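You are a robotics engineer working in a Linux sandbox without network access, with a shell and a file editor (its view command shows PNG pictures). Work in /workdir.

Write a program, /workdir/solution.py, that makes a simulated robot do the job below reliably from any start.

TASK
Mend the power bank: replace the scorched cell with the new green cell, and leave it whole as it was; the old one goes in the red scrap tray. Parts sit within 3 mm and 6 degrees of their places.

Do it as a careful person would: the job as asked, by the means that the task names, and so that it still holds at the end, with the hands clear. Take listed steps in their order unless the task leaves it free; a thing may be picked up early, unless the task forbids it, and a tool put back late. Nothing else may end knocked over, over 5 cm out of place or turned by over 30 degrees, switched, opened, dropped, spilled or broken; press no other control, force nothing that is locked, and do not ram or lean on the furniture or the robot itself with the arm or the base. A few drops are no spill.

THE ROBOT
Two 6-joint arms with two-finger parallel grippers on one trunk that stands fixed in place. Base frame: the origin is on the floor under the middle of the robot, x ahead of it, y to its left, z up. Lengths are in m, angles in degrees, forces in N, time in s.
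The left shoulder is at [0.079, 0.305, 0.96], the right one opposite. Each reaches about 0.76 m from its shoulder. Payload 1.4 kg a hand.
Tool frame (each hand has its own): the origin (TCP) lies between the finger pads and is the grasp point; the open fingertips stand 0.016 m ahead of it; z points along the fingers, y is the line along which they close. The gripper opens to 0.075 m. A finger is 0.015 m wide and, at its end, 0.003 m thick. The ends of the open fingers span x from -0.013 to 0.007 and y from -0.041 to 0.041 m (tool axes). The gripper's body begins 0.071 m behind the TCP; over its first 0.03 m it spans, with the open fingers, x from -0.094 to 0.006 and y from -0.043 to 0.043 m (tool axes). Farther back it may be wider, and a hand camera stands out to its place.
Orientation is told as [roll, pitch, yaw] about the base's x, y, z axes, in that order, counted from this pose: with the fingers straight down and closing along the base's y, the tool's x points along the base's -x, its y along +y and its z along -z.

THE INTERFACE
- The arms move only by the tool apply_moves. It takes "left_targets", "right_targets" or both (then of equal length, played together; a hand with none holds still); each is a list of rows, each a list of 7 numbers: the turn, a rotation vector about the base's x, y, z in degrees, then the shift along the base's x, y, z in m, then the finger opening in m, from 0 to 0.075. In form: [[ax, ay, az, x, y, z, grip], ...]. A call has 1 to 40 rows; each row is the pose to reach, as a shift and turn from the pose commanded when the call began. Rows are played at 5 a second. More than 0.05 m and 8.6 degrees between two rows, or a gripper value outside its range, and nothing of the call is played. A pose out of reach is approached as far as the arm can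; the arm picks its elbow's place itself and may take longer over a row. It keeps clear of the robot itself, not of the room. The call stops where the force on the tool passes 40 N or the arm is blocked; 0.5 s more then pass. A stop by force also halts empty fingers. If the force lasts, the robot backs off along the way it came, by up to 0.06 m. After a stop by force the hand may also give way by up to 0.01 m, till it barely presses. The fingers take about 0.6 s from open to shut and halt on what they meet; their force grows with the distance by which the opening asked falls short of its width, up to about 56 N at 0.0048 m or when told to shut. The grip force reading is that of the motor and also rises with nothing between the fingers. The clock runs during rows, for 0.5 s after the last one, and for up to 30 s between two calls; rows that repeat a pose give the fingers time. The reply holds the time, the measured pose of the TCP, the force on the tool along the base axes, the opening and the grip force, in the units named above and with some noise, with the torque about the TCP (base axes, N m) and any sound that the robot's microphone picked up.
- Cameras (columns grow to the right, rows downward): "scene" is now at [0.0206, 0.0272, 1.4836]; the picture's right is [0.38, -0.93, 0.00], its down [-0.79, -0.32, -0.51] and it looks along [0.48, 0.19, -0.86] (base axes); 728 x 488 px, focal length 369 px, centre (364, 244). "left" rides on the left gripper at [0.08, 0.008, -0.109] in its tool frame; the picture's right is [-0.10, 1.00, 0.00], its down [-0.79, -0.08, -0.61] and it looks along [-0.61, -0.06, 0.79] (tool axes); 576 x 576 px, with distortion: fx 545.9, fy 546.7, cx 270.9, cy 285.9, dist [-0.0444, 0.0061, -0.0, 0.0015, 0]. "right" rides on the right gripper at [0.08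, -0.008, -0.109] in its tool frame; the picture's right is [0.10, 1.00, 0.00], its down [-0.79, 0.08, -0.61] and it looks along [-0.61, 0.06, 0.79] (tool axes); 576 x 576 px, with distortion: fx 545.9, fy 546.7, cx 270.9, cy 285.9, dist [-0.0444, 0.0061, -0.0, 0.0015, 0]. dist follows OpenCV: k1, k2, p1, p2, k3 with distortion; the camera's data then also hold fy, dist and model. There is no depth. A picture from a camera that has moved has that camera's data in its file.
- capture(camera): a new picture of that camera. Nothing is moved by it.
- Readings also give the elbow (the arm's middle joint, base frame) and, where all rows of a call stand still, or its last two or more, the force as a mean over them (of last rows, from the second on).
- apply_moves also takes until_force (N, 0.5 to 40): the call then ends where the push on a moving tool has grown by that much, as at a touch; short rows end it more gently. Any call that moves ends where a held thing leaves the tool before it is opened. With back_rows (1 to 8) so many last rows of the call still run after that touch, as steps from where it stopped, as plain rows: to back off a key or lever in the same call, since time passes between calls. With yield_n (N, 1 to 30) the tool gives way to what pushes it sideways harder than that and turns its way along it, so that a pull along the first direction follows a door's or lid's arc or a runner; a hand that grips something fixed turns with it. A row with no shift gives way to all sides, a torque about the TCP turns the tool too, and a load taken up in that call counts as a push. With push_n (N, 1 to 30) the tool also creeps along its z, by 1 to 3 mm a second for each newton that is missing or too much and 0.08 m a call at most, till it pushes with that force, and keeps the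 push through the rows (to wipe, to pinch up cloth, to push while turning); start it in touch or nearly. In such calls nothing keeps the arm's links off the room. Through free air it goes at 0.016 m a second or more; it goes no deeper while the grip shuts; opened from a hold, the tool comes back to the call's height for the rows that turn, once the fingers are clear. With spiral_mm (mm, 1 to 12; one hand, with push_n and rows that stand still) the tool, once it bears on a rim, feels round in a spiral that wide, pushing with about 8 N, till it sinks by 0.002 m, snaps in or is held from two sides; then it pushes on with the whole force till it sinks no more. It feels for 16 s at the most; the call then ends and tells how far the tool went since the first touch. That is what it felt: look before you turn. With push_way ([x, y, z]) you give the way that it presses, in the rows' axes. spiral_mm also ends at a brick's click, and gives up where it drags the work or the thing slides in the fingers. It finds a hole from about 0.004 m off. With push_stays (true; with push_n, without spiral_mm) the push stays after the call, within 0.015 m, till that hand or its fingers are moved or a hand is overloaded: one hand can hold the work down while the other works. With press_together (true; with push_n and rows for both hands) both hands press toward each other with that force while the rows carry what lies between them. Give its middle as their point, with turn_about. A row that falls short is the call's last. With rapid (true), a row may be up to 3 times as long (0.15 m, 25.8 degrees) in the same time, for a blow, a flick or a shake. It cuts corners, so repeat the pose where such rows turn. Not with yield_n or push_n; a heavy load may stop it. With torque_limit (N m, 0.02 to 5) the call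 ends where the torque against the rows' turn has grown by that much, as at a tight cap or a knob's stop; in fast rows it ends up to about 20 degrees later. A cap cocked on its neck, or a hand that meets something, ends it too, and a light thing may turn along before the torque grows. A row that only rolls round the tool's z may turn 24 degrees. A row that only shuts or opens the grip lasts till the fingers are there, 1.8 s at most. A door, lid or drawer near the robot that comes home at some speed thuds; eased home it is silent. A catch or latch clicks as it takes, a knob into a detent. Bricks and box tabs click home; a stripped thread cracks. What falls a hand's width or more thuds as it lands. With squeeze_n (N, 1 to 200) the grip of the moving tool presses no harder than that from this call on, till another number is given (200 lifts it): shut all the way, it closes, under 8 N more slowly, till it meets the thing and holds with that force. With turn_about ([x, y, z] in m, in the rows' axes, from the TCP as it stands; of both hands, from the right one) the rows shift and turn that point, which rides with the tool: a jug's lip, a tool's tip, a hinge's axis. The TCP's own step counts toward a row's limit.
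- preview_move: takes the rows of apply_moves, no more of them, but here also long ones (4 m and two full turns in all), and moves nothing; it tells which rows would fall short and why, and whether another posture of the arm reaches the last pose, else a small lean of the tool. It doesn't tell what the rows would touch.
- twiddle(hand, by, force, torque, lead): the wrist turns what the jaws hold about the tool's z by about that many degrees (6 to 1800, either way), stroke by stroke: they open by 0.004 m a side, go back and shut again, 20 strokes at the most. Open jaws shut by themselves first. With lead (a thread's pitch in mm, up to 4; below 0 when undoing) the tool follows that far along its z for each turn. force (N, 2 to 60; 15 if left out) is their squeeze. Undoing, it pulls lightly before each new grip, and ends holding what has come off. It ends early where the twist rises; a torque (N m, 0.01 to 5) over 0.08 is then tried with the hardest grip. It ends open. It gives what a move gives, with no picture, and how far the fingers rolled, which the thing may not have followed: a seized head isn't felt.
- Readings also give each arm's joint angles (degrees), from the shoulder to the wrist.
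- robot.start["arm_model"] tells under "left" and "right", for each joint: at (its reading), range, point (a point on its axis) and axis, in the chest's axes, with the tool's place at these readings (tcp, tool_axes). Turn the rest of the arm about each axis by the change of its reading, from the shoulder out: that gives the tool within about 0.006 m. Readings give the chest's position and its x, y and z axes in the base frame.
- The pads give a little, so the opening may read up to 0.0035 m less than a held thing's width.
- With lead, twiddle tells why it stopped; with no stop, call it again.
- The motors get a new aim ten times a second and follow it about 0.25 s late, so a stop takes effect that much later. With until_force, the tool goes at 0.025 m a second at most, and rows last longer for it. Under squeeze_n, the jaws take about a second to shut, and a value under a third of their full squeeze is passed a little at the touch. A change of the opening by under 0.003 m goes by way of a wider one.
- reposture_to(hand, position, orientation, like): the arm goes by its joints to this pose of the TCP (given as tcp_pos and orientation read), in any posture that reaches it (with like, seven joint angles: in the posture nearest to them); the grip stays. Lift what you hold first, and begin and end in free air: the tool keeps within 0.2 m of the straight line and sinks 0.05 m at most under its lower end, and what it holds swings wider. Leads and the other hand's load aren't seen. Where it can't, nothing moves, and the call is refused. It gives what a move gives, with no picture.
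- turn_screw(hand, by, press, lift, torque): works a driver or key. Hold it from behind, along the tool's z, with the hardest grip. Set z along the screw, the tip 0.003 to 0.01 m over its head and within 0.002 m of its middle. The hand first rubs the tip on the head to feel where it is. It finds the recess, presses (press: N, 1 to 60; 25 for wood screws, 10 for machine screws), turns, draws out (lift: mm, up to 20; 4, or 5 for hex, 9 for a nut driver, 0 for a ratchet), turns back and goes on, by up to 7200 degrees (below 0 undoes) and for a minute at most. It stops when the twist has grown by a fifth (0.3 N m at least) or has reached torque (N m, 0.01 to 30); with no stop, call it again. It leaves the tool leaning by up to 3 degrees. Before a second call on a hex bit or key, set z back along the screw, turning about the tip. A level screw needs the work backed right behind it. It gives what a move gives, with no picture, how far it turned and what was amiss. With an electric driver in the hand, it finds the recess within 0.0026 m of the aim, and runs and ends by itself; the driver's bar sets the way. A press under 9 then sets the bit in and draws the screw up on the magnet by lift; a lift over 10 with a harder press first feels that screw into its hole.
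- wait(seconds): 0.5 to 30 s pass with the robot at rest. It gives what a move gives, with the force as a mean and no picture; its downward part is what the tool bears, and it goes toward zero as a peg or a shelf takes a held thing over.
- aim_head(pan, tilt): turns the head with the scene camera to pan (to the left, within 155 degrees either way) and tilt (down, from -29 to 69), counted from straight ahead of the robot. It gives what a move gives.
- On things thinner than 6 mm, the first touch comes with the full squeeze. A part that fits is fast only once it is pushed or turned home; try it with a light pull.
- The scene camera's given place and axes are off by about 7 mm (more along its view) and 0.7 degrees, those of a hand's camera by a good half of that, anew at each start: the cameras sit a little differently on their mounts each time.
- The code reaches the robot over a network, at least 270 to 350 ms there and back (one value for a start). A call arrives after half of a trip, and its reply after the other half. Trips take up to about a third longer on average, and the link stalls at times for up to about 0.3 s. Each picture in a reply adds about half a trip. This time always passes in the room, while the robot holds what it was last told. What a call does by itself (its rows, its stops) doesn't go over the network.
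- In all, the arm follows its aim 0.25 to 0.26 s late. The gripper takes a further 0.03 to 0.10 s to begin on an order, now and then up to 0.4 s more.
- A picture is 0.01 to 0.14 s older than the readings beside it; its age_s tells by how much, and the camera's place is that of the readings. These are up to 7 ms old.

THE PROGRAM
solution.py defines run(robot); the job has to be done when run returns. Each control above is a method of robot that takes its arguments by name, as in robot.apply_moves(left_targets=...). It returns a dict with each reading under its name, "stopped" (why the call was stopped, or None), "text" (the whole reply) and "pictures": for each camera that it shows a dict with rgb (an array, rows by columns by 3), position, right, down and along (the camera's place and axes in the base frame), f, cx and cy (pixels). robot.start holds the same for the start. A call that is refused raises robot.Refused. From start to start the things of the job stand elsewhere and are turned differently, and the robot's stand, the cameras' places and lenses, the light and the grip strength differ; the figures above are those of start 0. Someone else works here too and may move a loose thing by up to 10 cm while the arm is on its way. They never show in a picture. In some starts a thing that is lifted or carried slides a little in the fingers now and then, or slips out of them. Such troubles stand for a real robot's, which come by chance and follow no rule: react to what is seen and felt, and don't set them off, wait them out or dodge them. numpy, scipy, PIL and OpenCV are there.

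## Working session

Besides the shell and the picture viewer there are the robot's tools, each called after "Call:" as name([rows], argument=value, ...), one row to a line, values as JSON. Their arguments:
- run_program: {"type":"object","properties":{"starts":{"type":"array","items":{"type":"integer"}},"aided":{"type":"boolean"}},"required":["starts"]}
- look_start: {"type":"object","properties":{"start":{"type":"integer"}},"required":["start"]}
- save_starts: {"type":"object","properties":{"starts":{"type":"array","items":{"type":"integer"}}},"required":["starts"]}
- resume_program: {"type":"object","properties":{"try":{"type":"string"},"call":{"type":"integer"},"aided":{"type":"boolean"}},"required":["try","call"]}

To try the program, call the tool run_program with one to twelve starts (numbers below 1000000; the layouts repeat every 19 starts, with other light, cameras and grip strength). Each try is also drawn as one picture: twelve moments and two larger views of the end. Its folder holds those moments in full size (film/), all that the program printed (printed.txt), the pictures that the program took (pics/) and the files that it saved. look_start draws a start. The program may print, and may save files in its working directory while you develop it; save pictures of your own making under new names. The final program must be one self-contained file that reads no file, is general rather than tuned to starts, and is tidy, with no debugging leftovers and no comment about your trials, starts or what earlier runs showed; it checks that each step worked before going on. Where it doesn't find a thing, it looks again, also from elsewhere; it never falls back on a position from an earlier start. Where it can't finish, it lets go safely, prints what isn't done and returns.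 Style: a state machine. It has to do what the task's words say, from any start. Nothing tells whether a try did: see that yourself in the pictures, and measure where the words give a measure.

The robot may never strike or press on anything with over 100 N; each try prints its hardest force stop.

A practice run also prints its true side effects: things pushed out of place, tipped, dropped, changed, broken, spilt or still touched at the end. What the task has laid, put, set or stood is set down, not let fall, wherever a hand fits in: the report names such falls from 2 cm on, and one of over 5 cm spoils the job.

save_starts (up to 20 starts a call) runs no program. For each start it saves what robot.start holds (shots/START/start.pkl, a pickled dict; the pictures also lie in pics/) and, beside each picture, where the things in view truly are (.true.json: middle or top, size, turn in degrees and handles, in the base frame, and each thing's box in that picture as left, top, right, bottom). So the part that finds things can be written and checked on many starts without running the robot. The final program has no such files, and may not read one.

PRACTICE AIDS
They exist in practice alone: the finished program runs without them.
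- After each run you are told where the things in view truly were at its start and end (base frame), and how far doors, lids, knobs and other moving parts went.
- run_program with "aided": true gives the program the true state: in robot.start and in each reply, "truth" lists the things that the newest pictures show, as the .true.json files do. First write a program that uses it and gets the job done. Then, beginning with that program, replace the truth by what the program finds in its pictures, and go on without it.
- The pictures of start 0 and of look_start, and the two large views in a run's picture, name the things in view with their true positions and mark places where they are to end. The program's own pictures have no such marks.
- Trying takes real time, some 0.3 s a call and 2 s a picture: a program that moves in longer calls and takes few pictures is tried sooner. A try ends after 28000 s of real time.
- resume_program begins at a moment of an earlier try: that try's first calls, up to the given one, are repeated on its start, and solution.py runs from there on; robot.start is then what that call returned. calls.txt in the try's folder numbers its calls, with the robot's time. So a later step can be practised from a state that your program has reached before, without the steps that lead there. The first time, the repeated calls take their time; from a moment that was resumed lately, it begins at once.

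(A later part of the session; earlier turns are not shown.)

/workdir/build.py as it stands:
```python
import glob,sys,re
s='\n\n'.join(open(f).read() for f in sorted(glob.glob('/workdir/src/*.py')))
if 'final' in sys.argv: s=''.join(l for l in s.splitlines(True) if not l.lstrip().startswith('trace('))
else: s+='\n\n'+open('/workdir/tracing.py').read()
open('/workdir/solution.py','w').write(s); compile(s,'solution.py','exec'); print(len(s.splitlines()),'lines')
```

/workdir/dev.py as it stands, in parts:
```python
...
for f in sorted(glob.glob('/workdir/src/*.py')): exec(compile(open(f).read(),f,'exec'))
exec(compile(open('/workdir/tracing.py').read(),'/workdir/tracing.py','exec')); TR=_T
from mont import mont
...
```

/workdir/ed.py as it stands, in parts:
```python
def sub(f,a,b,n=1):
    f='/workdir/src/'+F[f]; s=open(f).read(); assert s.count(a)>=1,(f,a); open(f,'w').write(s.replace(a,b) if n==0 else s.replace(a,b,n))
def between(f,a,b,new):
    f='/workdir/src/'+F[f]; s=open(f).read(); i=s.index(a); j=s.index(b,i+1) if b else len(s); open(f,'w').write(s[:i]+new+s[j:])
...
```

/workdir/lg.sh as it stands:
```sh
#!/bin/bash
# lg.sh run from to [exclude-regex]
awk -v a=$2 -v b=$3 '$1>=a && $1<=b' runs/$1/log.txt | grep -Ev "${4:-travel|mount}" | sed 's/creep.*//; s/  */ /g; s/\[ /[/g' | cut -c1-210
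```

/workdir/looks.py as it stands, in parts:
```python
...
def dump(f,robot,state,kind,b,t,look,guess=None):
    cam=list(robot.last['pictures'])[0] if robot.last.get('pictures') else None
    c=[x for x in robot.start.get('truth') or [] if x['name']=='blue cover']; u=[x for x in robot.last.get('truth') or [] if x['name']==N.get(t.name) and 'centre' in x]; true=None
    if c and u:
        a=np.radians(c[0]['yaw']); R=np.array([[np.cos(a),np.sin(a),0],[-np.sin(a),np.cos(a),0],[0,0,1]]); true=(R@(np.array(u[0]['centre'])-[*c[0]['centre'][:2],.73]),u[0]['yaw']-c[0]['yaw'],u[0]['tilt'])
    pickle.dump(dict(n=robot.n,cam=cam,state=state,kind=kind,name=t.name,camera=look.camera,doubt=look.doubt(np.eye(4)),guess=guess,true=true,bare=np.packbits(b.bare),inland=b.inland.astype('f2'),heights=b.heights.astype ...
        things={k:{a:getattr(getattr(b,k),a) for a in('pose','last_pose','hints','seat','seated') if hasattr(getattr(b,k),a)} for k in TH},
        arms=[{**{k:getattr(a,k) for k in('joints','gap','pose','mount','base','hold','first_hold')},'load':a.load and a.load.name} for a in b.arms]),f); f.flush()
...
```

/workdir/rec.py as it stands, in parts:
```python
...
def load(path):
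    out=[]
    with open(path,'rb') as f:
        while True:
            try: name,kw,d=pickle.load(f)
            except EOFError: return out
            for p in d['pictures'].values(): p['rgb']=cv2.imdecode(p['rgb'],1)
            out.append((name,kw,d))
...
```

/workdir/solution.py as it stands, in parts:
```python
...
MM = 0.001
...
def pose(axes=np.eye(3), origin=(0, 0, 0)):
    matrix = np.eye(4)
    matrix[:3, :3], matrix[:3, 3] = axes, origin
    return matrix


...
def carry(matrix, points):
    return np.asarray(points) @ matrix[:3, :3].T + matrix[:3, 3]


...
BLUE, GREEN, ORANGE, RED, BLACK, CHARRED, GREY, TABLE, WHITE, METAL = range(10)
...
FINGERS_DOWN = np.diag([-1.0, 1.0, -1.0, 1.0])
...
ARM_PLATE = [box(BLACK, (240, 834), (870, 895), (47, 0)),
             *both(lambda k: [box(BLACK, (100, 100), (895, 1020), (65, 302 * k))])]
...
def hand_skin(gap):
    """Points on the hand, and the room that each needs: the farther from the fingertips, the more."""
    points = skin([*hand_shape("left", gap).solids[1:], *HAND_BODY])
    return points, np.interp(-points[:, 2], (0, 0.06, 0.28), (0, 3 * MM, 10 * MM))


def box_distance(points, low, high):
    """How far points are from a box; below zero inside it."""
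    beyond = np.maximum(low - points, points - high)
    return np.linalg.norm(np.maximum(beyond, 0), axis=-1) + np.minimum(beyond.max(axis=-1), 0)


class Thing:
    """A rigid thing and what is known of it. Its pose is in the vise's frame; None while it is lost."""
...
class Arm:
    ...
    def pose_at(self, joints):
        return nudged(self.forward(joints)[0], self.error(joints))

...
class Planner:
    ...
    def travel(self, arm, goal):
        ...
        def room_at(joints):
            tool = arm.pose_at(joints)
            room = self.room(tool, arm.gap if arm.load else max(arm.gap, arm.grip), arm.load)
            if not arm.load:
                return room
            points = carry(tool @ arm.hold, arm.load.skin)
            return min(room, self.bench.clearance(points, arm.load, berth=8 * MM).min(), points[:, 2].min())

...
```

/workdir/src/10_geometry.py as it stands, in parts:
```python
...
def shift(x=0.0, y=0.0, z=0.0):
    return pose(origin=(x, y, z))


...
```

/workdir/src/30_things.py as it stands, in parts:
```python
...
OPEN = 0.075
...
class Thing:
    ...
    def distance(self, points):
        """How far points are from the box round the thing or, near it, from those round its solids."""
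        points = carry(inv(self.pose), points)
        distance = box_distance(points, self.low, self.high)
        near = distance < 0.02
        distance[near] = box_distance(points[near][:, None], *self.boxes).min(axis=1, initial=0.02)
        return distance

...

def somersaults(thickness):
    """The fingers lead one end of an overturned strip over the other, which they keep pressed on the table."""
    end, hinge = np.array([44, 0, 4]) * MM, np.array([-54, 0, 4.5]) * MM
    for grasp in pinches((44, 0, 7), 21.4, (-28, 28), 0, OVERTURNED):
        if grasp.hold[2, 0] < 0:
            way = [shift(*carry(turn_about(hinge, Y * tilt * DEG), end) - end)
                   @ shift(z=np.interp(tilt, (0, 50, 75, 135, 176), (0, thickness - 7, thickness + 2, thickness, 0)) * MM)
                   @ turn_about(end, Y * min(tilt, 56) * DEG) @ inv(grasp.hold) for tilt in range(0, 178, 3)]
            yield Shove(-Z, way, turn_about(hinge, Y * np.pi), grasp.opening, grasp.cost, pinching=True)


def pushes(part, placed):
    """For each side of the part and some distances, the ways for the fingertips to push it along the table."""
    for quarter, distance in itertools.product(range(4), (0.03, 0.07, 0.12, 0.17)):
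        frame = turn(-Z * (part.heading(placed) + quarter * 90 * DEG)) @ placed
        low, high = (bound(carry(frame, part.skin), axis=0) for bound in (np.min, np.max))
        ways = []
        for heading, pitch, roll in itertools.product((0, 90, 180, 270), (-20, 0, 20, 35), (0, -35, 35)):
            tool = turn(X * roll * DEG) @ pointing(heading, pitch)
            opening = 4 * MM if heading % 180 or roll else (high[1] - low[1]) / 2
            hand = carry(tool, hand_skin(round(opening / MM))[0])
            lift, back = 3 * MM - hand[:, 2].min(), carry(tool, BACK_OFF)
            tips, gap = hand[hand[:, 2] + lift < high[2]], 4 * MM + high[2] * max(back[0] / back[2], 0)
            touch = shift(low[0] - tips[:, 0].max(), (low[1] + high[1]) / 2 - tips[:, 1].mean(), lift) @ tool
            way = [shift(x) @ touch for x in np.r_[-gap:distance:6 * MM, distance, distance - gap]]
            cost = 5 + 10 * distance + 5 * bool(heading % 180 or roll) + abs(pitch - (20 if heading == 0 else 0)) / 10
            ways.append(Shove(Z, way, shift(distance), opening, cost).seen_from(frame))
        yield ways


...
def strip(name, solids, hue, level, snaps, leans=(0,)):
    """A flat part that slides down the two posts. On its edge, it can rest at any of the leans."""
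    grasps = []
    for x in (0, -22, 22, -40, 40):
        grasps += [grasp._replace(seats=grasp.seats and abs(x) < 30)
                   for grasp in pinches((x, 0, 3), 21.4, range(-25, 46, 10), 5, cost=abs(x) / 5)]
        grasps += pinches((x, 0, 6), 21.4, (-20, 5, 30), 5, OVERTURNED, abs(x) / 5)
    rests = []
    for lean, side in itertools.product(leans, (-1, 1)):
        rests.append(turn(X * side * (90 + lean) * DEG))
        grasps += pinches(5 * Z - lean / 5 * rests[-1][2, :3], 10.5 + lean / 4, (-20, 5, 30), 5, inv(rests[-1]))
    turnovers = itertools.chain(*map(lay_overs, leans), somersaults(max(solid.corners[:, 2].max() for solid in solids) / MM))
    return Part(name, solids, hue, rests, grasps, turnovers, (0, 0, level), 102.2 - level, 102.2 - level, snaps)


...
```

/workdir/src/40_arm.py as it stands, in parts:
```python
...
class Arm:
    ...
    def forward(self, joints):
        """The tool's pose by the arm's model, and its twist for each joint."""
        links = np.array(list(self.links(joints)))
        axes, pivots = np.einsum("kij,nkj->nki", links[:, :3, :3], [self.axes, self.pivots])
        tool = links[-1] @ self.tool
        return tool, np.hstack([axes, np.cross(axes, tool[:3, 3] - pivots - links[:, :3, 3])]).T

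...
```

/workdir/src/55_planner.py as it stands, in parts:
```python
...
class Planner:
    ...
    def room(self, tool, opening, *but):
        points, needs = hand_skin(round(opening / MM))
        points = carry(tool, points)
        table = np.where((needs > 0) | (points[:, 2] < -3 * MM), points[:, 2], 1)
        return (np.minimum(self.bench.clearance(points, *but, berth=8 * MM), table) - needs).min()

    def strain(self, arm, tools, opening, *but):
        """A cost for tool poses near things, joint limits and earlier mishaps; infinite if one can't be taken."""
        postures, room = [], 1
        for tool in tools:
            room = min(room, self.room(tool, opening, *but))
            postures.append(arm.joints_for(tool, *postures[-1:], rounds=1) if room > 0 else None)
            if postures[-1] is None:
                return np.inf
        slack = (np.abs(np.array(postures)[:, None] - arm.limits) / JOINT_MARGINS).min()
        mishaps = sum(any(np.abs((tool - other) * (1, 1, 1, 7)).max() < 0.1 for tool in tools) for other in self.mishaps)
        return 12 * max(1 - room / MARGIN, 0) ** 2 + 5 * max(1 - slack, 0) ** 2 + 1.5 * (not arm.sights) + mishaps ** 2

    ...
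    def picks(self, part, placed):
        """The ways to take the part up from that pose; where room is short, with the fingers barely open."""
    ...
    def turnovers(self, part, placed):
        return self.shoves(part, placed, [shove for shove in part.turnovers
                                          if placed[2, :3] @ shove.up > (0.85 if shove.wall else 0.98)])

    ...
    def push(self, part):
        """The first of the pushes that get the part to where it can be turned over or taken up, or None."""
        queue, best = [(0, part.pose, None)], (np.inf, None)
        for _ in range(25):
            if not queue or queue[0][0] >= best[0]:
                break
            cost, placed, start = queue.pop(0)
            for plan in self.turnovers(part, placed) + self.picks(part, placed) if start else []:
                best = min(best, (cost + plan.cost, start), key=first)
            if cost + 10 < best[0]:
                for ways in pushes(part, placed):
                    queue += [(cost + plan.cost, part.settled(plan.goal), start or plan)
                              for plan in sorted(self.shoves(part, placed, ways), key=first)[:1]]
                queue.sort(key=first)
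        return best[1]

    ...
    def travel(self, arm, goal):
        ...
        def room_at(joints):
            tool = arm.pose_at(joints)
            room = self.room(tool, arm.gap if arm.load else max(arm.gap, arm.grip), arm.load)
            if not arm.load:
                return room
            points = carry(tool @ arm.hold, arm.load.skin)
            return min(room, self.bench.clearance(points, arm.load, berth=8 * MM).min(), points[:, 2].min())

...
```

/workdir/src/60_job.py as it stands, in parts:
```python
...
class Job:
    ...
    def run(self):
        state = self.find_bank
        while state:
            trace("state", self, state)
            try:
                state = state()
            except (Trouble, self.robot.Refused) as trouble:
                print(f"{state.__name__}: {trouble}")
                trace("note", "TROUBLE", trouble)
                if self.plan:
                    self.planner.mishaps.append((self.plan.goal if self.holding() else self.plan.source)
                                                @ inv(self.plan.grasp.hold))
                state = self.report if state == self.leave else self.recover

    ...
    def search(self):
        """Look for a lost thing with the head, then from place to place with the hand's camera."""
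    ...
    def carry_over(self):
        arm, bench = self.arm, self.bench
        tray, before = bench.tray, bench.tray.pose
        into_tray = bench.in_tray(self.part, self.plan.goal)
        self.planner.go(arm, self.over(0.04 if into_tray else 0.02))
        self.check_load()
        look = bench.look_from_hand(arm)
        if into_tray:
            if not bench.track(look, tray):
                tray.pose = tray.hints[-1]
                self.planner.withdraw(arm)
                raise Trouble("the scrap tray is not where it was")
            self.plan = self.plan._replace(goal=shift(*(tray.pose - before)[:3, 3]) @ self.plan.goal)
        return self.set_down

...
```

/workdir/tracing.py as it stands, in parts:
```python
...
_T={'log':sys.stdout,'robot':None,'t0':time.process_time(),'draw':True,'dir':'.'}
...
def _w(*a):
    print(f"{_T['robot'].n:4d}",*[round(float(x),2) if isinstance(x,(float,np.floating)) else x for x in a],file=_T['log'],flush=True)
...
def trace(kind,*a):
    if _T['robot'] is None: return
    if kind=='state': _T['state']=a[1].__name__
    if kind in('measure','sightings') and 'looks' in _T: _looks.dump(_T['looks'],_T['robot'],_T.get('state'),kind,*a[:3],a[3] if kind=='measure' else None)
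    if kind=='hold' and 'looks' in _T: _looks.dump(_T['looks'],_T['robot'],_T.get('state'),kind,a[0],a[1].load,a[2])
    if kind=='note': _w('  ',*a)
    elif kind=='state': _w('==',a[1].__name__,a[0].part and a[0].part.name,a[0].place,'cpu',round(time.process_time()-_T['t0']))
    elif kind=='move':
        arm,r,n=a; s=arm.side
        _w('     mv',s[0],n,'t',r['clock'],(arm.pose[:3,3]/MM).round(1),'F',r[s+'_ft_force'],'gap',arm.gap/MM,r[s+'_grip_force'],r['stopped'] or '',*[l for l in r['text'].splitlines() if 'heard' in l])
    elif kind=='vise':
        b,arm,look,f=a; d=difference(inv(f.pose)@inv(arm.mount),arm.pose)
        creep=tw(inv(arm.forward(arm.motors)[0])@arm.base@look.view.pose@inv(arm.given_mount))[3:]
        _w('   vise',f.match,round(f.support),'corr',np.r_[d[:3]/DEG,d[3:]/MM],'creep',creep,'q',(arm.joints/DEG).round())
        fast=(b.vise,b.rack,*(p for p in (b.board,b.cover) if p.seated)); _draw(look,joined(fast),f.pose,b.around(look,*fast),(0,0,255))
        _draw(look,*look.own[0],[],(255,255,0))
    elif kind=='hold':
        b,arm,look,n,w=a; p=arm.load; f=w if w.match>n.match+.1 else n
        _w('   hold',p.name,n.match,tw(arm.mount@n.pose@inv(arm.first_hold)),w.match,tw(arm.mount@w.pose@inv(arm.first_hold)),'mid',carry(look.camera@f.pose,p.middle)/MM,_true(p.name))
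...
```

```bash
cd /workdir && cat > t36.py <<'E'
import pickle,glob,re,numpy as np
rows=[]
for d in sorted(glob.glob('runs/0*/rec.pkl')):
    try:
        with open(d,'rb') as f:
            n=-1
            while True:
                try: name,kw,r=pickle.load(f); n+=1
                except EOFError: break
                if name!='apply_moves' or 'text' not in r: continue
                s='left' if 'left_targets' in kw else 'right'
                bad=[l for l in r['text'].splitlines() if 'out of reach' in l]
                rows.append((s,r[s+'_joint angles'],r[s+'_tcp_pos'],r[s+'_orientation'],bool(bad)))
                if bad: print(d[5:-8],n,s,r[s+'_tcp_pos'],r[s+'_orientation'],r[s+'_joint angles'],bad[0].split('can:')[1][:90])
    except Exception as e: print(d,e)
pickle.dump(rows,open('reach.pkl','wb'))
q=np.array([r[1] for r in rows if not r[4]]); print(len(q),q.min(0),q.max(0))
for r in sorted([r for r in rows if not r[4]],key=lambda r:-r[1][3])[:400:25]: print(r)
E
python t36.py 2>&1 | tail -50; python -c "
import pickle
s=pickle.load(open('shots/0/start.pkl','rb')); print(s['arm_model']['left'])"
```

```text
017_start94 131 left [0.18, 0.2488, 0.8604] [-0.5, 20.2, 7.5] [9.6, 5.1, 0.0, 135.7, 58.4, 83.6, 16.2]  row 24 (row 24: the arm would meet the robot's body; short by 0.025 m and 3.0 degrees)
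017_start94 141 left [0.212, 0.3287, 0.8479] [3.5, 5.5, -0.8] [-4.8, -2.1, 0.0, 139.9, 47.3, 94.0, -5.6]  row 6 (row 6: the arm would meet the robot's body; short by 0.0 m and 5.0 degrees)
018_start65 112 left [0.1413, 0.4367, 0.8416] [-3.2, 22.2, 72.2] [-66.4, 16.9, 0.0, 127.8, 57.1, 84.6, 5.4]  row 19 (row 19: the arm would meet the robot's body; short by 0.004 m and 3.0 degrees)
018_start65 140 left [0.1378, 0.4365, 0.8447] [-2.8, 22.7, 73.3] [-67.3, 16.6, 0.0, 127.6, 58.1, 84.9, 5.6]  row 20 (row 20: the arm would meet the robot's body; short by 0.012 m and 8.0 degrees)
018_start65 168 left [0.1403, 0.4368, 0.8433] [-3.6, 22.0, 71.8] [-66.6, 16.5, 0.0, 127.8, 57.4, 84.5, 4.8]  row 19 (row 19: the arm would meet the robot's body; short by 0.004 m and 3.0 degrees)
018_start65 169 left [0.1403, 0.4368, 0.8433] [-3.6, 22.0, 71.8] [-66.6, 16.5, 0.0, 127.8, 57.4, 84.5, 4.8]  row 3 (row 3: the arm would meet the robot's body; short by 0.004 m and 1.0 degrees)
018_start65 197 left [0.1382, 0.4372, 0.8435] [-3.1, 22.1, 72.1] [-66.9, 16.3, 0.0, 127.9, 57.5, 85.0, 4.8]  row 19 (row 19: the arm would meet the robot's body; short by 0.004 m and 3.0 degrees)
018_start65 225 left [0.1394, 0.4367, 0.844] [-3.2, 22.0, 71.8] [-66.6, 16.3, 0.0, 127.9, 57.5, 84.9, 4.8]  row 19 (row 19: the arm would meet the robot's body; short by 0.005 m and 3.0 degrees)
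025_start216 109 left [0.1565, 0.4281, 0.8615] [-1.5, 21.9, 61.6] [-57.4, 14.2, 0.0, 125.4, 62.1, 86.9, 3.9]  row 1 (row 1: the arm would meet the robot's body; short by 0.004 m and 1.0 degrees)
025_start216 120 left [0.1563, 0.4289, 0.8622] [-1.5, 21.7, 61.7] [-57.5, 14.0, 0.0, 125.3, 62.2, 86.9, 3.9]  row 1 (row 1: the arm would meet the robot's body; short by 0.006 m and 1.0 degrees)
025_start216 131 left [0.1552, 0.4285, 0.8612] [-1.4, 21.8, 62.0] [-57.7, 14.1, 0.0, 125.6, 61.9, 87.0, 4.0]  row 1 (row 1: the arm would meet the robot's body; short by 0.004 m and 1.0 degrees)
025_start216 142 left [0.1565, 0.4288, 0.8622] [-1.2, 21.6, 62.3] [-57.5, 14.0, 0.0, 125.3, 62.1, 87.0, 4.5]  row 1 (row 1: the arm would meet the robot's body; short by 0.026 m and 3.0 degrees)
025_start216 153 left [0.1566, 0.4284, 0.8617] [-1.4, 22.0, 61.8] [-57.3, 14.4, 0.0, 125.2, 62.2, 86.9, 4.2]  row 1 (row 1: the arm would meet the robot's body; short by 0.004 m and 1.0 degrees)
025_start216 164 left [0.156, 0.4284, 0.8612] [-1.3, 22.1, 61.7] [-57.4, 14.5, 0.0, 125.2, 62.2, 87.1, 4.1]  row 1 (row 1: the arm would meet the robot's body; short by 0.004 m and 1.0 degrees)
025_start216 175 left [0.156, 0.4279, 0.8615] [-1.3, 22.0, 61.7] [-57.3, 14.2, 0.0, 125.4, 62.2, 87.0, 4.1]  row 1 (row 1: the arm would meet the robot's body; short by 0.004 m and 1.0 degrees)
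025_start216 186 left [0.1566, 0.4294, 0.8626] [-1.3, 21.6, 61.9] [-57.4, 14.1, 0.0, 125.1, 62.3, 87.1, 4.2]  row 1 (row 1: the arm would meet the robot's body; short by 0.006 m and 1.0 degrees)
025_start216 197 left [0.1565, 0.4295, 0.8624] [-1.4, 21.6, 62.3] [-57.7, 14.0, 0.0, 125.2, 62.2, 87.0, 4.3]  row 1 (row 1: the arm would meet the robot's body; short by 0.004 m and 1.0 degrees)
025_start216 208 left [0.1558, 0.4289, 0.8621] [-1.2, 21.8, 62.0] [-57.5, 14.2, 0.0, 125.3, 62.3, 87.1, 4.3]  row 1 (row 1: the arm would meet the robot's body; short by 0.004 m and 1.0 degrees)
025_start216 219 left [0.1565, 0.4279, 0.8625] [-1.3, 22.0, 61.4] [-57.1, 14.3, 0.0, 125.1, 62.5, 87.1, 4.0]  row 1 (row 1: the arm would meet the robot's body; short by 0.004 m and 1.0 degrees)
025_start216 230 left [0.1554, 0.4279, 0.8619] [-1.2, 22.2, 61.8] [-57.4, 14.4, 0.0, 125.2, 62.4, 87.1, 4.1]  row 1 (row 1: the arm would meet the robot's body; short by 0.006 m and 1.0 degrees)
027_start256 102 left [0.2062, 0.4531, 0.794] [-0.4, -12.4, -45.1] [-44.4, 4.3, 0.0, 146.1, 29.9, 77.6, -89.6]  row 2 (row 2: the arm would meet the robot's body; short by 0.009 m and 0.0 degrees)
20593 [ -73.6  -31.9    0.    27.4  -48.8   32.  -110.7] [ 69.4  77.1   0.  166.7  84.4 142.9 112.9]
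('left', [2.5, 2.0, 0.0, 166.7, -15.5, 104.8, 97.4], [0.3119, 0.2894, 0.7784], [-28.9, -9.7, 100.9], False)
('left', [3.8, 5.1, 0.0, 156.3, -9.3, 109.7, 28.3], [0.3172, 0.3197, 0.7817], [2.8, -33.6, 28.6], False)
('left', [4.9, 11.7, 0.0, 155.0, 9.7, 80.6, -71.7], [0.2503, 0.2976, 0.7486], [0.5, -10.0, -77.0], False)
('right', [1.5, 8.3, 0.0, 154.1, -21.9, 81.2, 66.6], [0.3819, -0.2265, 0.8155], [39.6, -8.4, -64.9], False)
('left', [-11.2, -3.7, 0.0, 152.8, 32.9, 75.6, -96.8], [0.2336, 0.3355, 0.7981], [-0.3, -14.5, -85.3], False)
('left', [13.6, 5.5, 0.0, 151.6, -4.6, 52.1, -50.7], [0.3101, 0.1618, 0.8068], [0.9, -45.6, -74.3], False)
('left', [-2.8, -1.1, 0.0, 150.9, 30.5, 105.5, 91.7], [0.2498, 0.3112, 0.7965], [-0.2, -15.5, 94.5], False)
('left', [47.5, 9.2, 0.0, 150.2, -12.4, 109.2, -51.7], [0.3281, 0.1366, 0.8134], [37.1, -7.0, -95.8], False)
('left', [0.7, 14.6, 0.0, 149.1, -8.1, 38.8, -65.8], [0.3422, 0.1924, 0.7991], [8.6, -54.8, -82.8], False)
('left', [-33.8, -1.8, 0.0, 148.5, 32.8, 76.1, -96.5], [0.2272, 0.4149, 0.8057], [2.0, -13.7, -63.0], False)
('left', [22.7, 23.6, 0.0, 148.0, -44.4, 71.4, -14.6], [0.3964, 0.1135, 0.7921], [1.4, -55.0, -47.3], False)
('left', [-16.8, 12.9, 0.0, 147.5, 19.8, 85.7, -93.7], [0.2611, 0.3932, 0.7634], [0.1, -4.3, -76.9], False)
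('left', [-15.8, 11.1, 0.0, 146.9, 21.6, 85.1, -92.8], [0.2655, 0.3889, 0.7708], [0.6, -4.9, -77.0], False)
('left', [-32.8, -10.0, 0.0, 146.5, 34.6, 102.8, 63.9], [0.2336, 0.4096, 0.8388], [-2.6, -15.3, 98.1], False)
('left', [-58.8, 11.1, 0.0, 145.8, 29.2, 55.3, -108.8], [0.221, 0.4493, 0.7827], [5.7, -34.8, -49.8], False)
('left', [-44.3, 3.3, 0.0, 145.4, 30.9, 76.0, -91.4], [0.2132, 0.4529, 0.7995], [0.7, -14.0, -47.2], False)
{'at': [-14.05, -2.37, 0.0, 102.3, 80.31, 90.17, -14.41], 'range': [[-148.0, 173.0], [-88.0, 118.0], [0.0, 0.0], [2.0, 175.0], [-88.0, 88.0], [2.0, 178.0], [-118.0, 118.0]], 'point': [[0.06, 0.3, -0.0409], [0.0794, 0.3048, 0.0], [0.0794, 0.3048, 0.0], [0.0688, 0.3022, 0.2638], [0.313, 0.3633, 0.2806], [0.351, 0.3728, 0.2065], [0.3125, 0.3633, 0.1713]], 'axis': [[0.0, 0.0, -1.0], [-0.2427, 0.9701, 0.0], [0.0, 0.0, 0.0], [-0.2427, 0.9701, 0.0], [-0.2427, 0.9701, 0.0], [0.9701, 0.2427, -0.004], [0.0047, -0.002, 1.0]], 'slides': [False, False, False, False, False, False, False], 'tcp': [0.2679, 0.3638, 0.0406], 'tool_axes': [[-1.0, 0.0063, 0.0047], [0.0063, 1.0, 0.0019], [-0.0047, 0.002, -1.0]]}
```

```bash
cd /workdir && cat > t37.py <<'E'
import pickle,numpy as np
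from solution import *
rows=pickle.load(open('reach.pkl','rb'))
plate=Thing('p',ARM_PLATE,BLACK); plate.pose=np.eye(4)
P,needs=hand_skin(40)
out=[]
for s,q,p,o,bad in rows:
    if p[0]>0.34: continue
    T=pose(Rotation.from_euler('xyz',o,degrees=True).as_matrix(),p)@FINGERS_DOWN
    W=carry(T,P); d=box_distance(W[:,None],*plate.boxes); i,j=np.unravel_index(d.argmin(),d.shape)
    out.append((d[i,j]/MM,bad,j,(P[i]/MM).round(),(W[i]/MM).round(),q))
out.sort(key=first)
last=None
for o in out[:150]:
    key=(o[1],tuple((o[4]/15).round()))
    if key!=last: print(round(o[0],1),*o[1:])
    last=key
print([ (round(o[0],1),o[2],o[3],o[4]) for o in out if o[1]][-3:])
E
python t37.py | head -70
```

```text
-4.3 False 0 [105. -25. -95.] [161. 366. 891.] [-0.4, -11.0, 0.0, 148.1, 28.4, 75.9, -44.2]
-3.6 True 2 [105.  25. -95.] [111. 266. 986.] [9.6, 5.1, 0.0, 135.7, 58.4, 83.6, 16.2]
-2.7 False 0 [ 105.  -25. -103.] [164. 349. 875.] [8.8, 26.0, 0.0, 139.2, 25.1, 98.5, -31.2]
0.5 False 2 [105. -25. -95.] [116. 323. 954.] [-3.4, -0.8, 0.0, 139.5, 48.1, 92.9, -15.5]
1.0 True 2 [105. -25. -95.] [116. 299. 951.] [-4.8, -2.1, 0.0, 139.9, 47.3, 94.0, -5.6]
1.6 False 0 [ 105.   25. -135.] [169. -78. 873.] [60.3, 42.4, 0.0, 100.3, 38.9, 129.6, 8.5]
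2.0 False 0 [  6. -48. -97.] [169. 418. 892.] [-33.9, -0.8, 0.0, 149.0, 31.2, 76.1, -96.5]
2.3 False 0 [   6.  -48. -101.] [169. 417. 896.] [-33.6, -0.8, 0.0, 149.0, 31.2, 76.1, -96.1]
2.8 False 1 [   6.  -50. -271.] [ 114. -314. 1023.] [-0.4, -18.2, 0.0, 163.4, -5.3, 75.8, 56.1]
3.6 False 0 [ 105.  -25. -103.] [170.   7. 896.] [52.4, 31.7, 0.0, 98.8, 43.1, 104.4, 62.0]
4.3 False 0 [  6. -48. -62.] [171. 413. 897.] [-35.3, -8.2, 0.0, 144.3, 43.8, 75.4, -98.0]
4.3 False 0 [ 105.  -25. -105.] [171.   7. 897.] [52.0, 31.8, 0.0, 99.4, 42.2, 103.6, 61.8]
4.5 False 0 [ 105.  -25. -135.] [172. 356. 892.] [5.1, 0.9, 0.0, 148.5, 15.0, 77.5, -38.8]
4.9 False 0 [-50. -48. -97.] [170. 421. 886.] [-58.8, 11.1, 0.0, 145.8, 29.2, 55.3, -108.8]
5.3 True 0 [  6. -21.  -4.] [172. 415. 868.] [-57.4, 14.4, 0.0, 125.2, 62.4, 87.1, 4.1]
5.4 False 2 [105. -25. -95.] [120. 318. 953.] [-2.0, 0.2, 0.0, 138.7, 47.9, 92.7, -14.3]
5.7 True 0 [  6. -21.  -4.] [172. 416. 868.] [-57.5, 14.2, 0.0, 125.3, 62.3, 87.1, 4.3]
5.7 False 0 [ -16.  -48. -101.] [172. 419. 884.] [-49.2, 4.9, 0.0, 148.3, 26.5, 57.0, -97.6]
5.8 True 0 [-16. -48. -84.] [171. 421. 880.] [-44.4, 4.3, 0.0, 146.1, 29.9, 77.6, -89.6]
5.8 False 0 [-38. -48. -66.] [172. 421. 892.] [-51.5, -0.5, 0.0, 143.2, 38.3, 76.1, -98.2]
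6.0 True 0 [  6. -21.  -4.] [173. 415. 868.] [-57.3, 14.2, 0.0, 125.4, 62.2, 87.0, 4.1]
6.0 False 2 [105. -25. -95.] [121. 318. 953.] [-1.9, 0.2, 0.0, 138.5, 47.8, 92.6, -14.2]
6.0 True 0 [  6. -21.  -4.] [173. 416. 869.] [-57.5, 14.0, 0.0, 125.3, 62.2, 86.9, 3.9]
6.0 False 0 [ 105.  -25. -135.] [173. 354. 889.] [5.5, 1.6, 0.0, 148.5, 14.1, 77.5, -38.6]
6.1 True 0 [  6. -21.  -4.] [173. 415. 868.] [-57.4, 14.5, 0.0, 125.2, 62.2, 87.1, 4.1]
6.1 False 2 [105. -25. -95.] [121. 318. 953.] [-1.9, 0.8, 0.0, 138.4, 47.9, 92.7, -14.2]
6.1 True 0 [  6. -21.  -4.] [173. 414. 869.] [-57.1, 14.3, 0.0, 125.1, 62.5, 87.1, 4.0]
6.2 False 0 [-16. -48. -92.] [172. 421. 888.] [-43.7, 4.4, 0.0, 146.0, 29.8, 77.5, -88.7]
6.3 True 0 [  6. -21.  -4.] [173. 416. 869.] [-57.4, 14.1, 0.0, 125.1, 62.3, 87.1, 4.2]
6.4 False 0 [  6. -21.  -4.] [173. 416. 869.] [-57.5, 14.0, 0.0, 125.3, 62.1, 87.1, 4.5]
6.4 True 0 [  6. -21.  -4.] [173. 415. 868.] [-57.4, 14.2, 0.0, 125.4, 62.1, 86.9, 3.9]
6.5 False 2 [105. -25. -95.] [121. 319. 952.] [-2.1, 0.6, 0.0, 138.4, 47.7, 92.8, -14.5]
6.6 False 2 [105. -25. -95.] [122. 317. 954.] [-1.8, 0.8, 0.0, 138.3, 48.2, 92.8, -14.0]
6.8 False 0 [  6. -48. -62.] [173. 420. 897.] [-39.9, -3.0, 0.0, 140.6, 42.3, 76.8, -84.1]
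7.5 False 0 [-16. -48. -92.] [172. 422. 892.] [-43.8, 3.8, 0.0, 145.4, 30.7, 77.5, -88.6]
7.6 False 2 [ -94.   50. -280.] [ 121.  304. 1025.] [4.9, -4.3, 0.0, 166.3, -8.2, 105.6, 100.1]
7.6 False 0 [  6.  48. -71.] [170. 424. 868.] [-53.0, 14.2, 0.0, 137.7, 34.6, 79.6, 40.1]
7.7 False 0 [-16. -48. -92.] [173. 422. 892.] [-43.7, 3.8, 0.0, 145.4, 30.8, 77.5, -88.8]
7.9 False 0 [-72.  48. -62.] [ 173. -172.  901.] [26.2, 7.4, 0.0, 140.4, 41.1, 57.2, -109.5]
7.9 False 0 [ 105.  -25. -119.] [174. 245. 898.] [30.3, 8.2, 0.0, 137.8, 20.5, 85.9, -14.5]
7.9 False 0 [-16. -48. -92.] [172. 423. 891.] [-44.1, 3.9, 0.0, 145.4, 30.8, 77.3, -89.0]
8.1 False 0 [-16. -48. -97.] [173. 422. 896.] [-43.5, 3.9, 0.0, 145.4, 30.7, 77.6, -88.6]
8.2 False 0 [-16. -48. -92.] [173. 422. 892.] [-43.7, 3.9, 0.0, 145.4, 30.7, 77.5, -88.7]
8.4 False 0 [  6. -48. -97.] [175. 363. 893.] [-13.2, -7.5, 0.0, 154.6, 32.7, 75.4, -95.6]
8.4 False 0 [-48. -22. -32.] [175.   8. 899.] [62.2, 18.7, 0.0, 110.4, 50.6, 75.5, -96.1]
8.4 False 0 [-16. -48. -92.] [173. 422. 891.] [-43.7, 4.0, 0.0, 145.2, 30.7, 77.5, -88.7]
8.6 False 0 [-16. -48. -62.] [170. 422. 901.] [-46.6, -4.3, 0.0, 141.6, 42.9, 75.3, -94.1]
8.7 False 0 [  6. -48. -97.] [176. 362. 894.] [-12.8, -7.8, 0.0, 154.5, 32.9, 75.5, -95.2]
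9.0 False 0 [-16. -48. -84.] [174. 423. 884.] [-44.5, 3.3, 0.0, 145.3, 31.2, 75.7, -91.9]
9.2 False 0 [-16. -48. -92.] [173. 424. 893.] [-44.2, 3.3, 0.0, 145.4, 31.1, 76.0, -91.5]
9.2 False 0 [-16. -48. -62.] [170. 424. 900.] [-46.6, -3.0, 0.0, 140.9, 42.7, 77.6, -91.0]
9.2 False 0 [-16. -48. -92.] [173. 424. 893.] [-44.1, 3.4, 0.0, 145.4, 31.0, 76.0, -91.3]
9.2 False 0 [-16. -48. -84.] [174. 424. 883.] [-44.8, 3.4, 0.0, 145.4, 30.8, 75.6, -91.7]
9.4 False 0 [   6.  -48. -101.] [176. 363. 896.] [-12.5, -7.2, 0.0, 155.0, 31.4, 75.7, -95.3]
9.5 False 0 [-16. -48. -84.] [174. 423. 883.] [-44.5, 3.4, 0.0, 145.5, 30.7, 75.7, -91.7]
9.5 False 0 [   6.  -48. -101.] [176. 362. 896.] [-12.1, -7.4, 0.0, 155.0, 31.5, 75.8, -94.9]
9.6 False 2 [ -94.   50. -280.] [ 125.  310. 1012.] [2.5, 1.5, 0.0, 166.7, -15.7, 104.8, 97.4]
9.6 False 0 [  6. -48. -92.] [174. 424. 890.] [-38.4, 4.1, 0.0, 144.4, 30.9, 77.6, -82.7]
9.7 False 0 [   6.  -48. -101.] [177. 363. 896.] [-12.6, -7.3, 0.0, 154.9, 31.7, 75.7, -95.4]
9.7 False 0 [-16. -48. -84.] [174. 423. 883.] [-44.5, 3.4, 0.0, 145.5, 30.6, 75.7, -91.7]
9.8 False 0 [  6. -48. -97.] [177. 362. 893.] [-12.0, -6.6, 0.0, 154.3, 32.8, 76.2, -95.3]
9.9 False 0 [  6. -48. -92.] [174. 424. 888.] [-38.3, 4.4, 0.0, 144.6, 30.3, 77.8, -82.8]
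9.9 False 0 [  6. -48. -97.] [177. 361. 894.] [-11.7, -6.6, 0.0, 154.2, 32.9, 76.3, -95.0]
10.0 False 0 [  6. -48. -84.] [175. 423. 880.] [-38.4, 4.3, 0.0, 144.5, 30.4, 77.7, -82.8]
10.1 False 0 [  6. -48. -97.] [177. 362. 896.] [-12.7, -8.3, 0.0, 154.3, 33.0, 75.5, -95.1]
10.1 False 0 [ 105.  -25. -125.] [177. 241. 895.] [31.1, 10.0, 0.0, 137.7, 17.8, 86.3, -14.3]
10.1 False 0 [  6. -48. -97.] [177. 360. 893.] [-11.4, -6.1, 0.0, 154.1, 33.0, 76.3, -95.0]
10.3 False 0 [ -94.   48. -101.] [177. -29. 883.] [59.4, 12.7, 0.0, 135.7, 14.0, 113.0, -57.8]
10.3 False 0 [-38.  48. -84.] [177. 420. 895.] [-33.1, -4.5, 0.0, 151.6, 23.3, 103.3, 61.3]
10.3 False 0 [   6.  -48. -101.] [177. 363. 897.] [-12.2, -7.5, 0.0, 154.7, 32.0, 75.9, -95.0]Exception ignored on flushing sys.stdout:
BrokenPipeError: [Errno 32] Broken pipe
```

```bash
cd /workdir && for d in runs/*; do if [ -f $d/log.txt ] && ! grep -q "DROP" $d/log.txt && grep -q "left the tool\|slipped out" $d/log.txt; then n=$(grep -m1 -n "left the tool\|slipped out" $d/log.txt | cut -d: -f1); echo "$d $(head -$n $d/log.txt | grep '==' | tail -1 | cut -c1-70) | $(sed -n ${n}p $d/log.txt | grep -o '\[[^]]*\]' | head -1) | $(tail -n +$n $d/log.txt | grep -m1 'sightings.*|' | sed 's/  */ /g' | cut -d'|' -f2 | cut -c1-100) | $(tail -1 $d/printed.txt 2>/dev/null)"; fi; done; echo; for r in $(ls runs | cut -c1-3 | sort -u); do echo -n "$r:$(ls -d runs/${r}_* | wc -l)/$(grep -l DROP runs/${r}_*/log.txt 2>/dev/null | wc -l) "; done
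```

```text
runs/010_start16   21 == carry_over cover on the table cpu 8 | [-138.7  118.1  101.4] |  | Not done: putting the cover in the power bank.
runs/011_start49   21 == carry_over cover on the table cpu 8 | [-211.8   18.2  120.1] |  | Not done: putting the cover in the power bank.
runs/011_start50   70 == carry_over contact bridge on the table cpu 20 | [ 149.2 -165.7   41.6] |  | The power bank is mended.
runs/017_start94   47 == carry_over charging board on the table cpu 17 | [-154.7   92.7   40. ] |  +z0 s1.35 m0.66 [-153. 97. 9.]  | Not done: putting the cover in the power bank.
runs/024_start200   73 == carry_over contact bridge on the table cpu 26 | [-193.9  -21.4   40.5] |  +z0 s1.23 m0.66 [-153. 91. 8.]  | The power bank is mended.
runs/024_start201  116 == insert new cell in the power bank cpu 53 | [  9.3   0.4 108.1] |  +z0 s1.57 m0.88 [10. -0. 53.]  | The power bank is mended.
runs/024_start205  255 == carry_over cover in the power bank cpu 158 | [   8.6 -161.6  100.3] |  +z0 s1.28 m0.89 [ -1. -189. 39.]  | The power bank is mended.
runs/027_start261   68 == carry_over contact bridge on the table cpu 26 | [-135.5 -190.7   41.5] |  +z0 s1.48 m0.78 [-144. -193. 5.]  | The power bank is mended.

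002:1/0 003:1/0 004:1/0 005:1/0 006:4/0 007:10/0 008:9/0 009:1/0 010:12/0 011:12/0 012:1/0 013:1/0 014:1/0 015:9/9 016:6/6 017:12/0 018:8/8 019:8/8 020:10/10 021:12/0 022:12/0 023:12/12 024:12/0 025:12/12 026:10/10 027:12/0 
```

```bash
cd /workdir && grep -H "left the tool\|slipped\|Not done" runs/021*/printed.txt runs/022*/printed.txt | cut -c1-170 | head; cat exp.sh e4.py; for s in 010_start16 011_start49 024_start205 027_start261; do n=$(grep -m1 "left the tool\|slipped out" runs/$s/log.txt | awk '{print $1}'); ./lg.sh $s $((n-1)) $n "mount|measure|vise|=="; done
```

```text
runs/021_start102/printed.txt:carry_over: the left arm was stopped in row 21 (left hand): the held thing left the tool; the commanded pose is now the measured one
runs/021_start110/printed.txt:Not done: putting the scorched cell in the scrap tray.
runs/021_start110/printed.txt:Not done: putting the new cell in the power bank.
runs/021_start110/printed.txt:Not done: putting the contact bridge in the power bank.
runs/021_start110/printed.txt:Not done: putting the charging board in the power bank.
runs/021_start110/printed.txt:Not done: putting the cover in the power bank.
runs/022_start110/printed.txt:Not done: putting the scorched cell in the scrap tray.
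runs/022_start110/printed.txt:Not done: putting the new cell in the power bank.
runs/022_start110/printed.txt:Not done: putting the contact bridge in the power bank.
runs/022_start110/printed.txt:Not done: putting the charging board in the power bank.
#!/bin/bash
# exp.sh FILE: build the dev solution with an experiment's run() appended
cd /workdir && python build.py && cat $1 >> solution.py

class DropJob(Job):
    """drops the part of given steps once, part of the way to its goal"""
    def maybe(self,h):
        a,p,g=self.arm,self.part,self.rng; k=self.total-len(self.steps)
        if k not in self.drops: return
        self.drops.remove(k)
        way=difference(self.over(h),a.pose); s=g.uniform(*self.span); s=1-s if self.place==IN_BANK else s; way*=s
        if way[5]<0: way[5]*=g.uniform(0,.8)
        else: way[5]/=s**.5
        way[:2]+=g.normal(0,5,2)*DEG
        try: self.planner.go(a,nudged(a.pose,way))
        except Trouble: way[:2]=0; self.planner.go(a,nudged(a.pose,way))
        if globals().get('ROLL'):
            for r in np.array([1,-1])*g.choice([1,-1])*g.uniform(*ROLL):
                try: self.planner.go(a,a.pose@turn(X*r*DEG)); break
                except Trouble: pass
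        _w('DROP',p.name,(carry(p.pose,p.middle)/MM).round()); a.set_grip(.06); a.set_grip(0)
    def carry_over(self): self.maybe(.03); return super().carry_over()
    def line_up(self): self.maybe(self.part.free+.02); return super().line_up()
def run(robot):
    robot=Rec(robot); _T['robot']=robot; _T['log']=open('log.txt','w'); _T['looks']=open('looks.pkl','wb')
    j=DropJob(robot); j.rng=g=np.random.default_rng(int(robot.start['pictures']['scene']['rgb'].sum()))
    j.drops,j.total,j.span=SETUP(g); j.steps=j.steps[:j.total]
    import contextlib,io,traceback
    try:
        with contextlib.redirect_stdout(_T['log']): j.run()
        print('left',len(j.steps))
    except Exception: traceback.print_exc(file=_T['log']); _T['log'].flush(); print('CRASH')
    robot.aim_head(pan=-150,tilt=-25)
 21 hold cover 0.8 [-0.03 0.01 0.02 -0.31 0.1 -0.1 ] 0.8 [-0.03 0. 0.01 -0.31 0.1 -0.1 ] mid [0.23 -0.61 167.06] TRUE [-0.71 -0.71 166. ] yaw 0.0 tilt 0
 21 travel left 0.12 [16.03 16.03 20. ]
 21 plan cover 1.8 left tool z [0.26 -0.01 -0.97] at [-3.49 -0.1 66.89] goal [0. 0. 0. -212. 12. 0.]
 21 travel left 0.13 [14.2 14.2 20. ]
 255 plan cover 15.9 right tool z [-0.57 -0.01 -0.82] at [9.08 0.02 76.08] goal +z0 [0. 0. 0. 0. -152. 0.]
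 255 travel right 0.32 [5.95 5.95 20. ]
 68 plan contact bridge 1.9 right tool z [-0.25 0.01 -0.97] at [5.48 -0.03 18.98] goal +z0 [0. 0. 0. -140. -192. 0.]
 68 travel right 0.09 [17.76 17.01 19.98]
```

```bash
cd /workdir && cat > t38.py <<'E'
import glob,re,numpy as np
out=[];oth=[]
for d in sorted(glob.glob('runs/02[2-9]*')+glob.glob('runs/017*')):
    st='';sh=None;last=None
    for l in open(d+'/log.txt'):
        if m:=re.search(r'== (\w+) (.*) cpu',l):
            if st=='set_down' and last is not None:
                (out if sh is not None else oth).append((d[5:],sh,last,what)); sh=None; last=None
            st=m[1]; what=m[2]
        elif st=='carry_over' and 'measure scrap tray True' in l:
            v=re.findall(r'\[(.*?)\]',l); sh=np.array(v[0].split(),float)[3:]
        elif m:=re.search(r' down (\S+) (\S+)',l): last=float(m[2])
a=np.array([(o[1][2],o[2]) for o in out]); print(len(a),'zshift',a[:,0].mean(),a[:,0].std(),'contact with shift',a[:,1].mean(),a[:,1].std(),a[:,1].min(),a[:,1].max(),'without',a.sum(1).mean(),a.sum(1).std(),a.sum(1).min(),a.sum(1).max())
b=np.array([o[2] for o in oth]); print(len(b),b.mean(),b.std(),b.min(),b.max())
E
python t38.py
```

```text
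60 zshift -0.6848333333333333 1.3706002233409353 contact with shift 2.1045000000000003 1.6195127096341873 -1.16 7.65 without 1.4196666666666669 1.4191029639255293 -1.68 6.92
261 0.7343295019157088 1.7230181659636523 -7.21 9.76
```

```bash
cd /workdir && cat ed.py && cat > p.py <<'E'
from ed import *
sub('job','shift(*(tray.pose - before)[:3, 3])','shift(*(tray.pose - before)[:2, 3])')
sub('job','''            except (Trouble, self.robot.Refused) as trouble:
                print(f"{state.__name__}: {trouble}")
                trace("note", "TROUBLE", trouble)
''','''            except Exception as trouble:
                print(f"{state.__name__}: {trouble}")
                trace("trouble", trouble)
''')
between('things','def somersaults(thickness):','def pushes(part, placed):','')
sub('things','''    turnovers = itertools.chain(*map(lay_overs, leans), somersaults(max(solid.corners[:, 2].max() for solid in solids) / MM))
''','''    turnovers = itertools.chain(*map(lay_overs, leans))
''')
sub('plan','''    def strain(self, arm''','''    def own_room(self, arm, joints):
        """The room left before the robot, which goes by its readings, keeps the hand off its own body."""
        return self.bench.plate.distance(carry(arm.forward(joints)[0], hand_skin(round(OPEN / MM))[0])).min() - 8 * MM

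    def strain(self, arm''')
sub('plan','''            if postures[-1] is None:
                return np.inf
''','''            if postures[-1] is None or self.own_room(arm, postures[-1]) < 0:
                return np.inf
''')
sub('plan','''            room = self.room(tool, arm.gap if arm.load else max(arm.gap, arm.grip), arm.load)
''','''            room = min(self.room(tool, max(arm.gap, arm.grip), arm.load), self.own_room(arm, joints))
''')
sub('plan','''        queue, best = [(0, part.pose, None)], (np.inf, None)
''','''        queue, best, hemmed_in = [(0, part.pose, None)], (np.inf, None), not self.picks(part, part.pose)
''')
sub('plan','''            for plan in self.turnovers(part, placed) + self.picks(part, placed) if start else []:
                best = min(best, (cost + plan.cost, start), key=first)
''','''            if start:
                for plan in self.turnovers(part, placed) + (self.picks(part, placed) if hemmed_in else []):
                    best = min(best, (cost + plan.cost, start), key=first)
''')
E
PYTHONPATH=. python p.py && grep -n "def pushes" -B8 src/30_things.py | head -14
python - <<'E'
s=open('/workdir/tracing.py').read()
s=s.replace("""    if kind=='note': _w('  ',*a)
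""","""    if kind=='note': _w('  ',*a)
    elif kind=='trouble':
        _w('  ','TROUBLE',a[0])
        if not isinstance(a[0],Trouble):
            import traceback; traceback.print_exc(file=_T['log']); _T['log'].flush()
""")
open('/workdir/tracing.py','w').write(s)
E
```

```text
def sub(f,a,b,n=1):
    f='/workdir/src/'+F[f]; s=open(f).read(); assert s.count(a)>=1,(f,a); open(f,'w').write(s.replace(a,b) if n==0 else s.replace(a,b,n))
def between(f,a,b,new):
    f='/workdir/src/'+F[f]; s=open(f).read(); i=s.index(a); j=s.index(b,i+1) if b else len(s); open(f,'w').write(s[:i]+new+s[j:])
F=dict(geo='10_geometry.py',vis='20_vision.py',things='30_things.py',arm='40_arm.py',bench='50_bench.py',plan='55_planner.py',job='60_job.py')
210-
211-    start = tilted(lean)
212-    for grasp in pinches((0, 4, 5), 0, (-20, 0, 20, 35), 0, ON_SIDES[0]):
213-        way = [inv(start) @ shift(y=min(lean - tilt, 3) * MM) @ tilted(tilt) @ inv(grasp.hold)
214-               for tilt in np.arange(lean, -43, -3)]
215-        yield Shove(start[1, :3], way, inv(start) @ tilted(-90), 24 * MM, grasp.cost, pinching=True)
216-
217-
218:def pushes(part, placed):
```

```bash
cd /workdir && cat > p.py <<'E'
from ed import *
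sub('plan','def own_room(self, arm, joints):','def own_room(self, arm, joints, opening):')
sub('plan','''        return self.bench.plate.distance(carry(arm.forward(joints)[0], hand_skin(round(OPEN / MM))[0])).min() - 8 * MM
''','''        points, _ = hand_skin(round(opening / MM))
        return self.bench.plate.distance(carry(arm.forward(joints)[0], points)).min() - 8 * MM
''')
sub('plan','self.own_room(arm, postures[-1]) < 0','self.own_room(arm, postures[-1], opening) < 0')
sub('plan','''            tool = arm.pose_at(joints)
            room = min(self.room(tool, max(arm.gap, arm.grip), arm.load), self.own_room(arm, joints))
''','''            tool, opening = arm.pose_at(joints), max(arm.gap, arm.grip)
            room = min(self.room(tool, opening, arm.load), self.own_room(arm, joints, opening))
''')
E
PYTHONPATH=. python p.py && ./exp.sh e4.py; echo 'ROLL=(12,40);SETUP=lambda g:([0,4,7],8,(.8,1))' >> solution.py
```

```text
2039 lines
```

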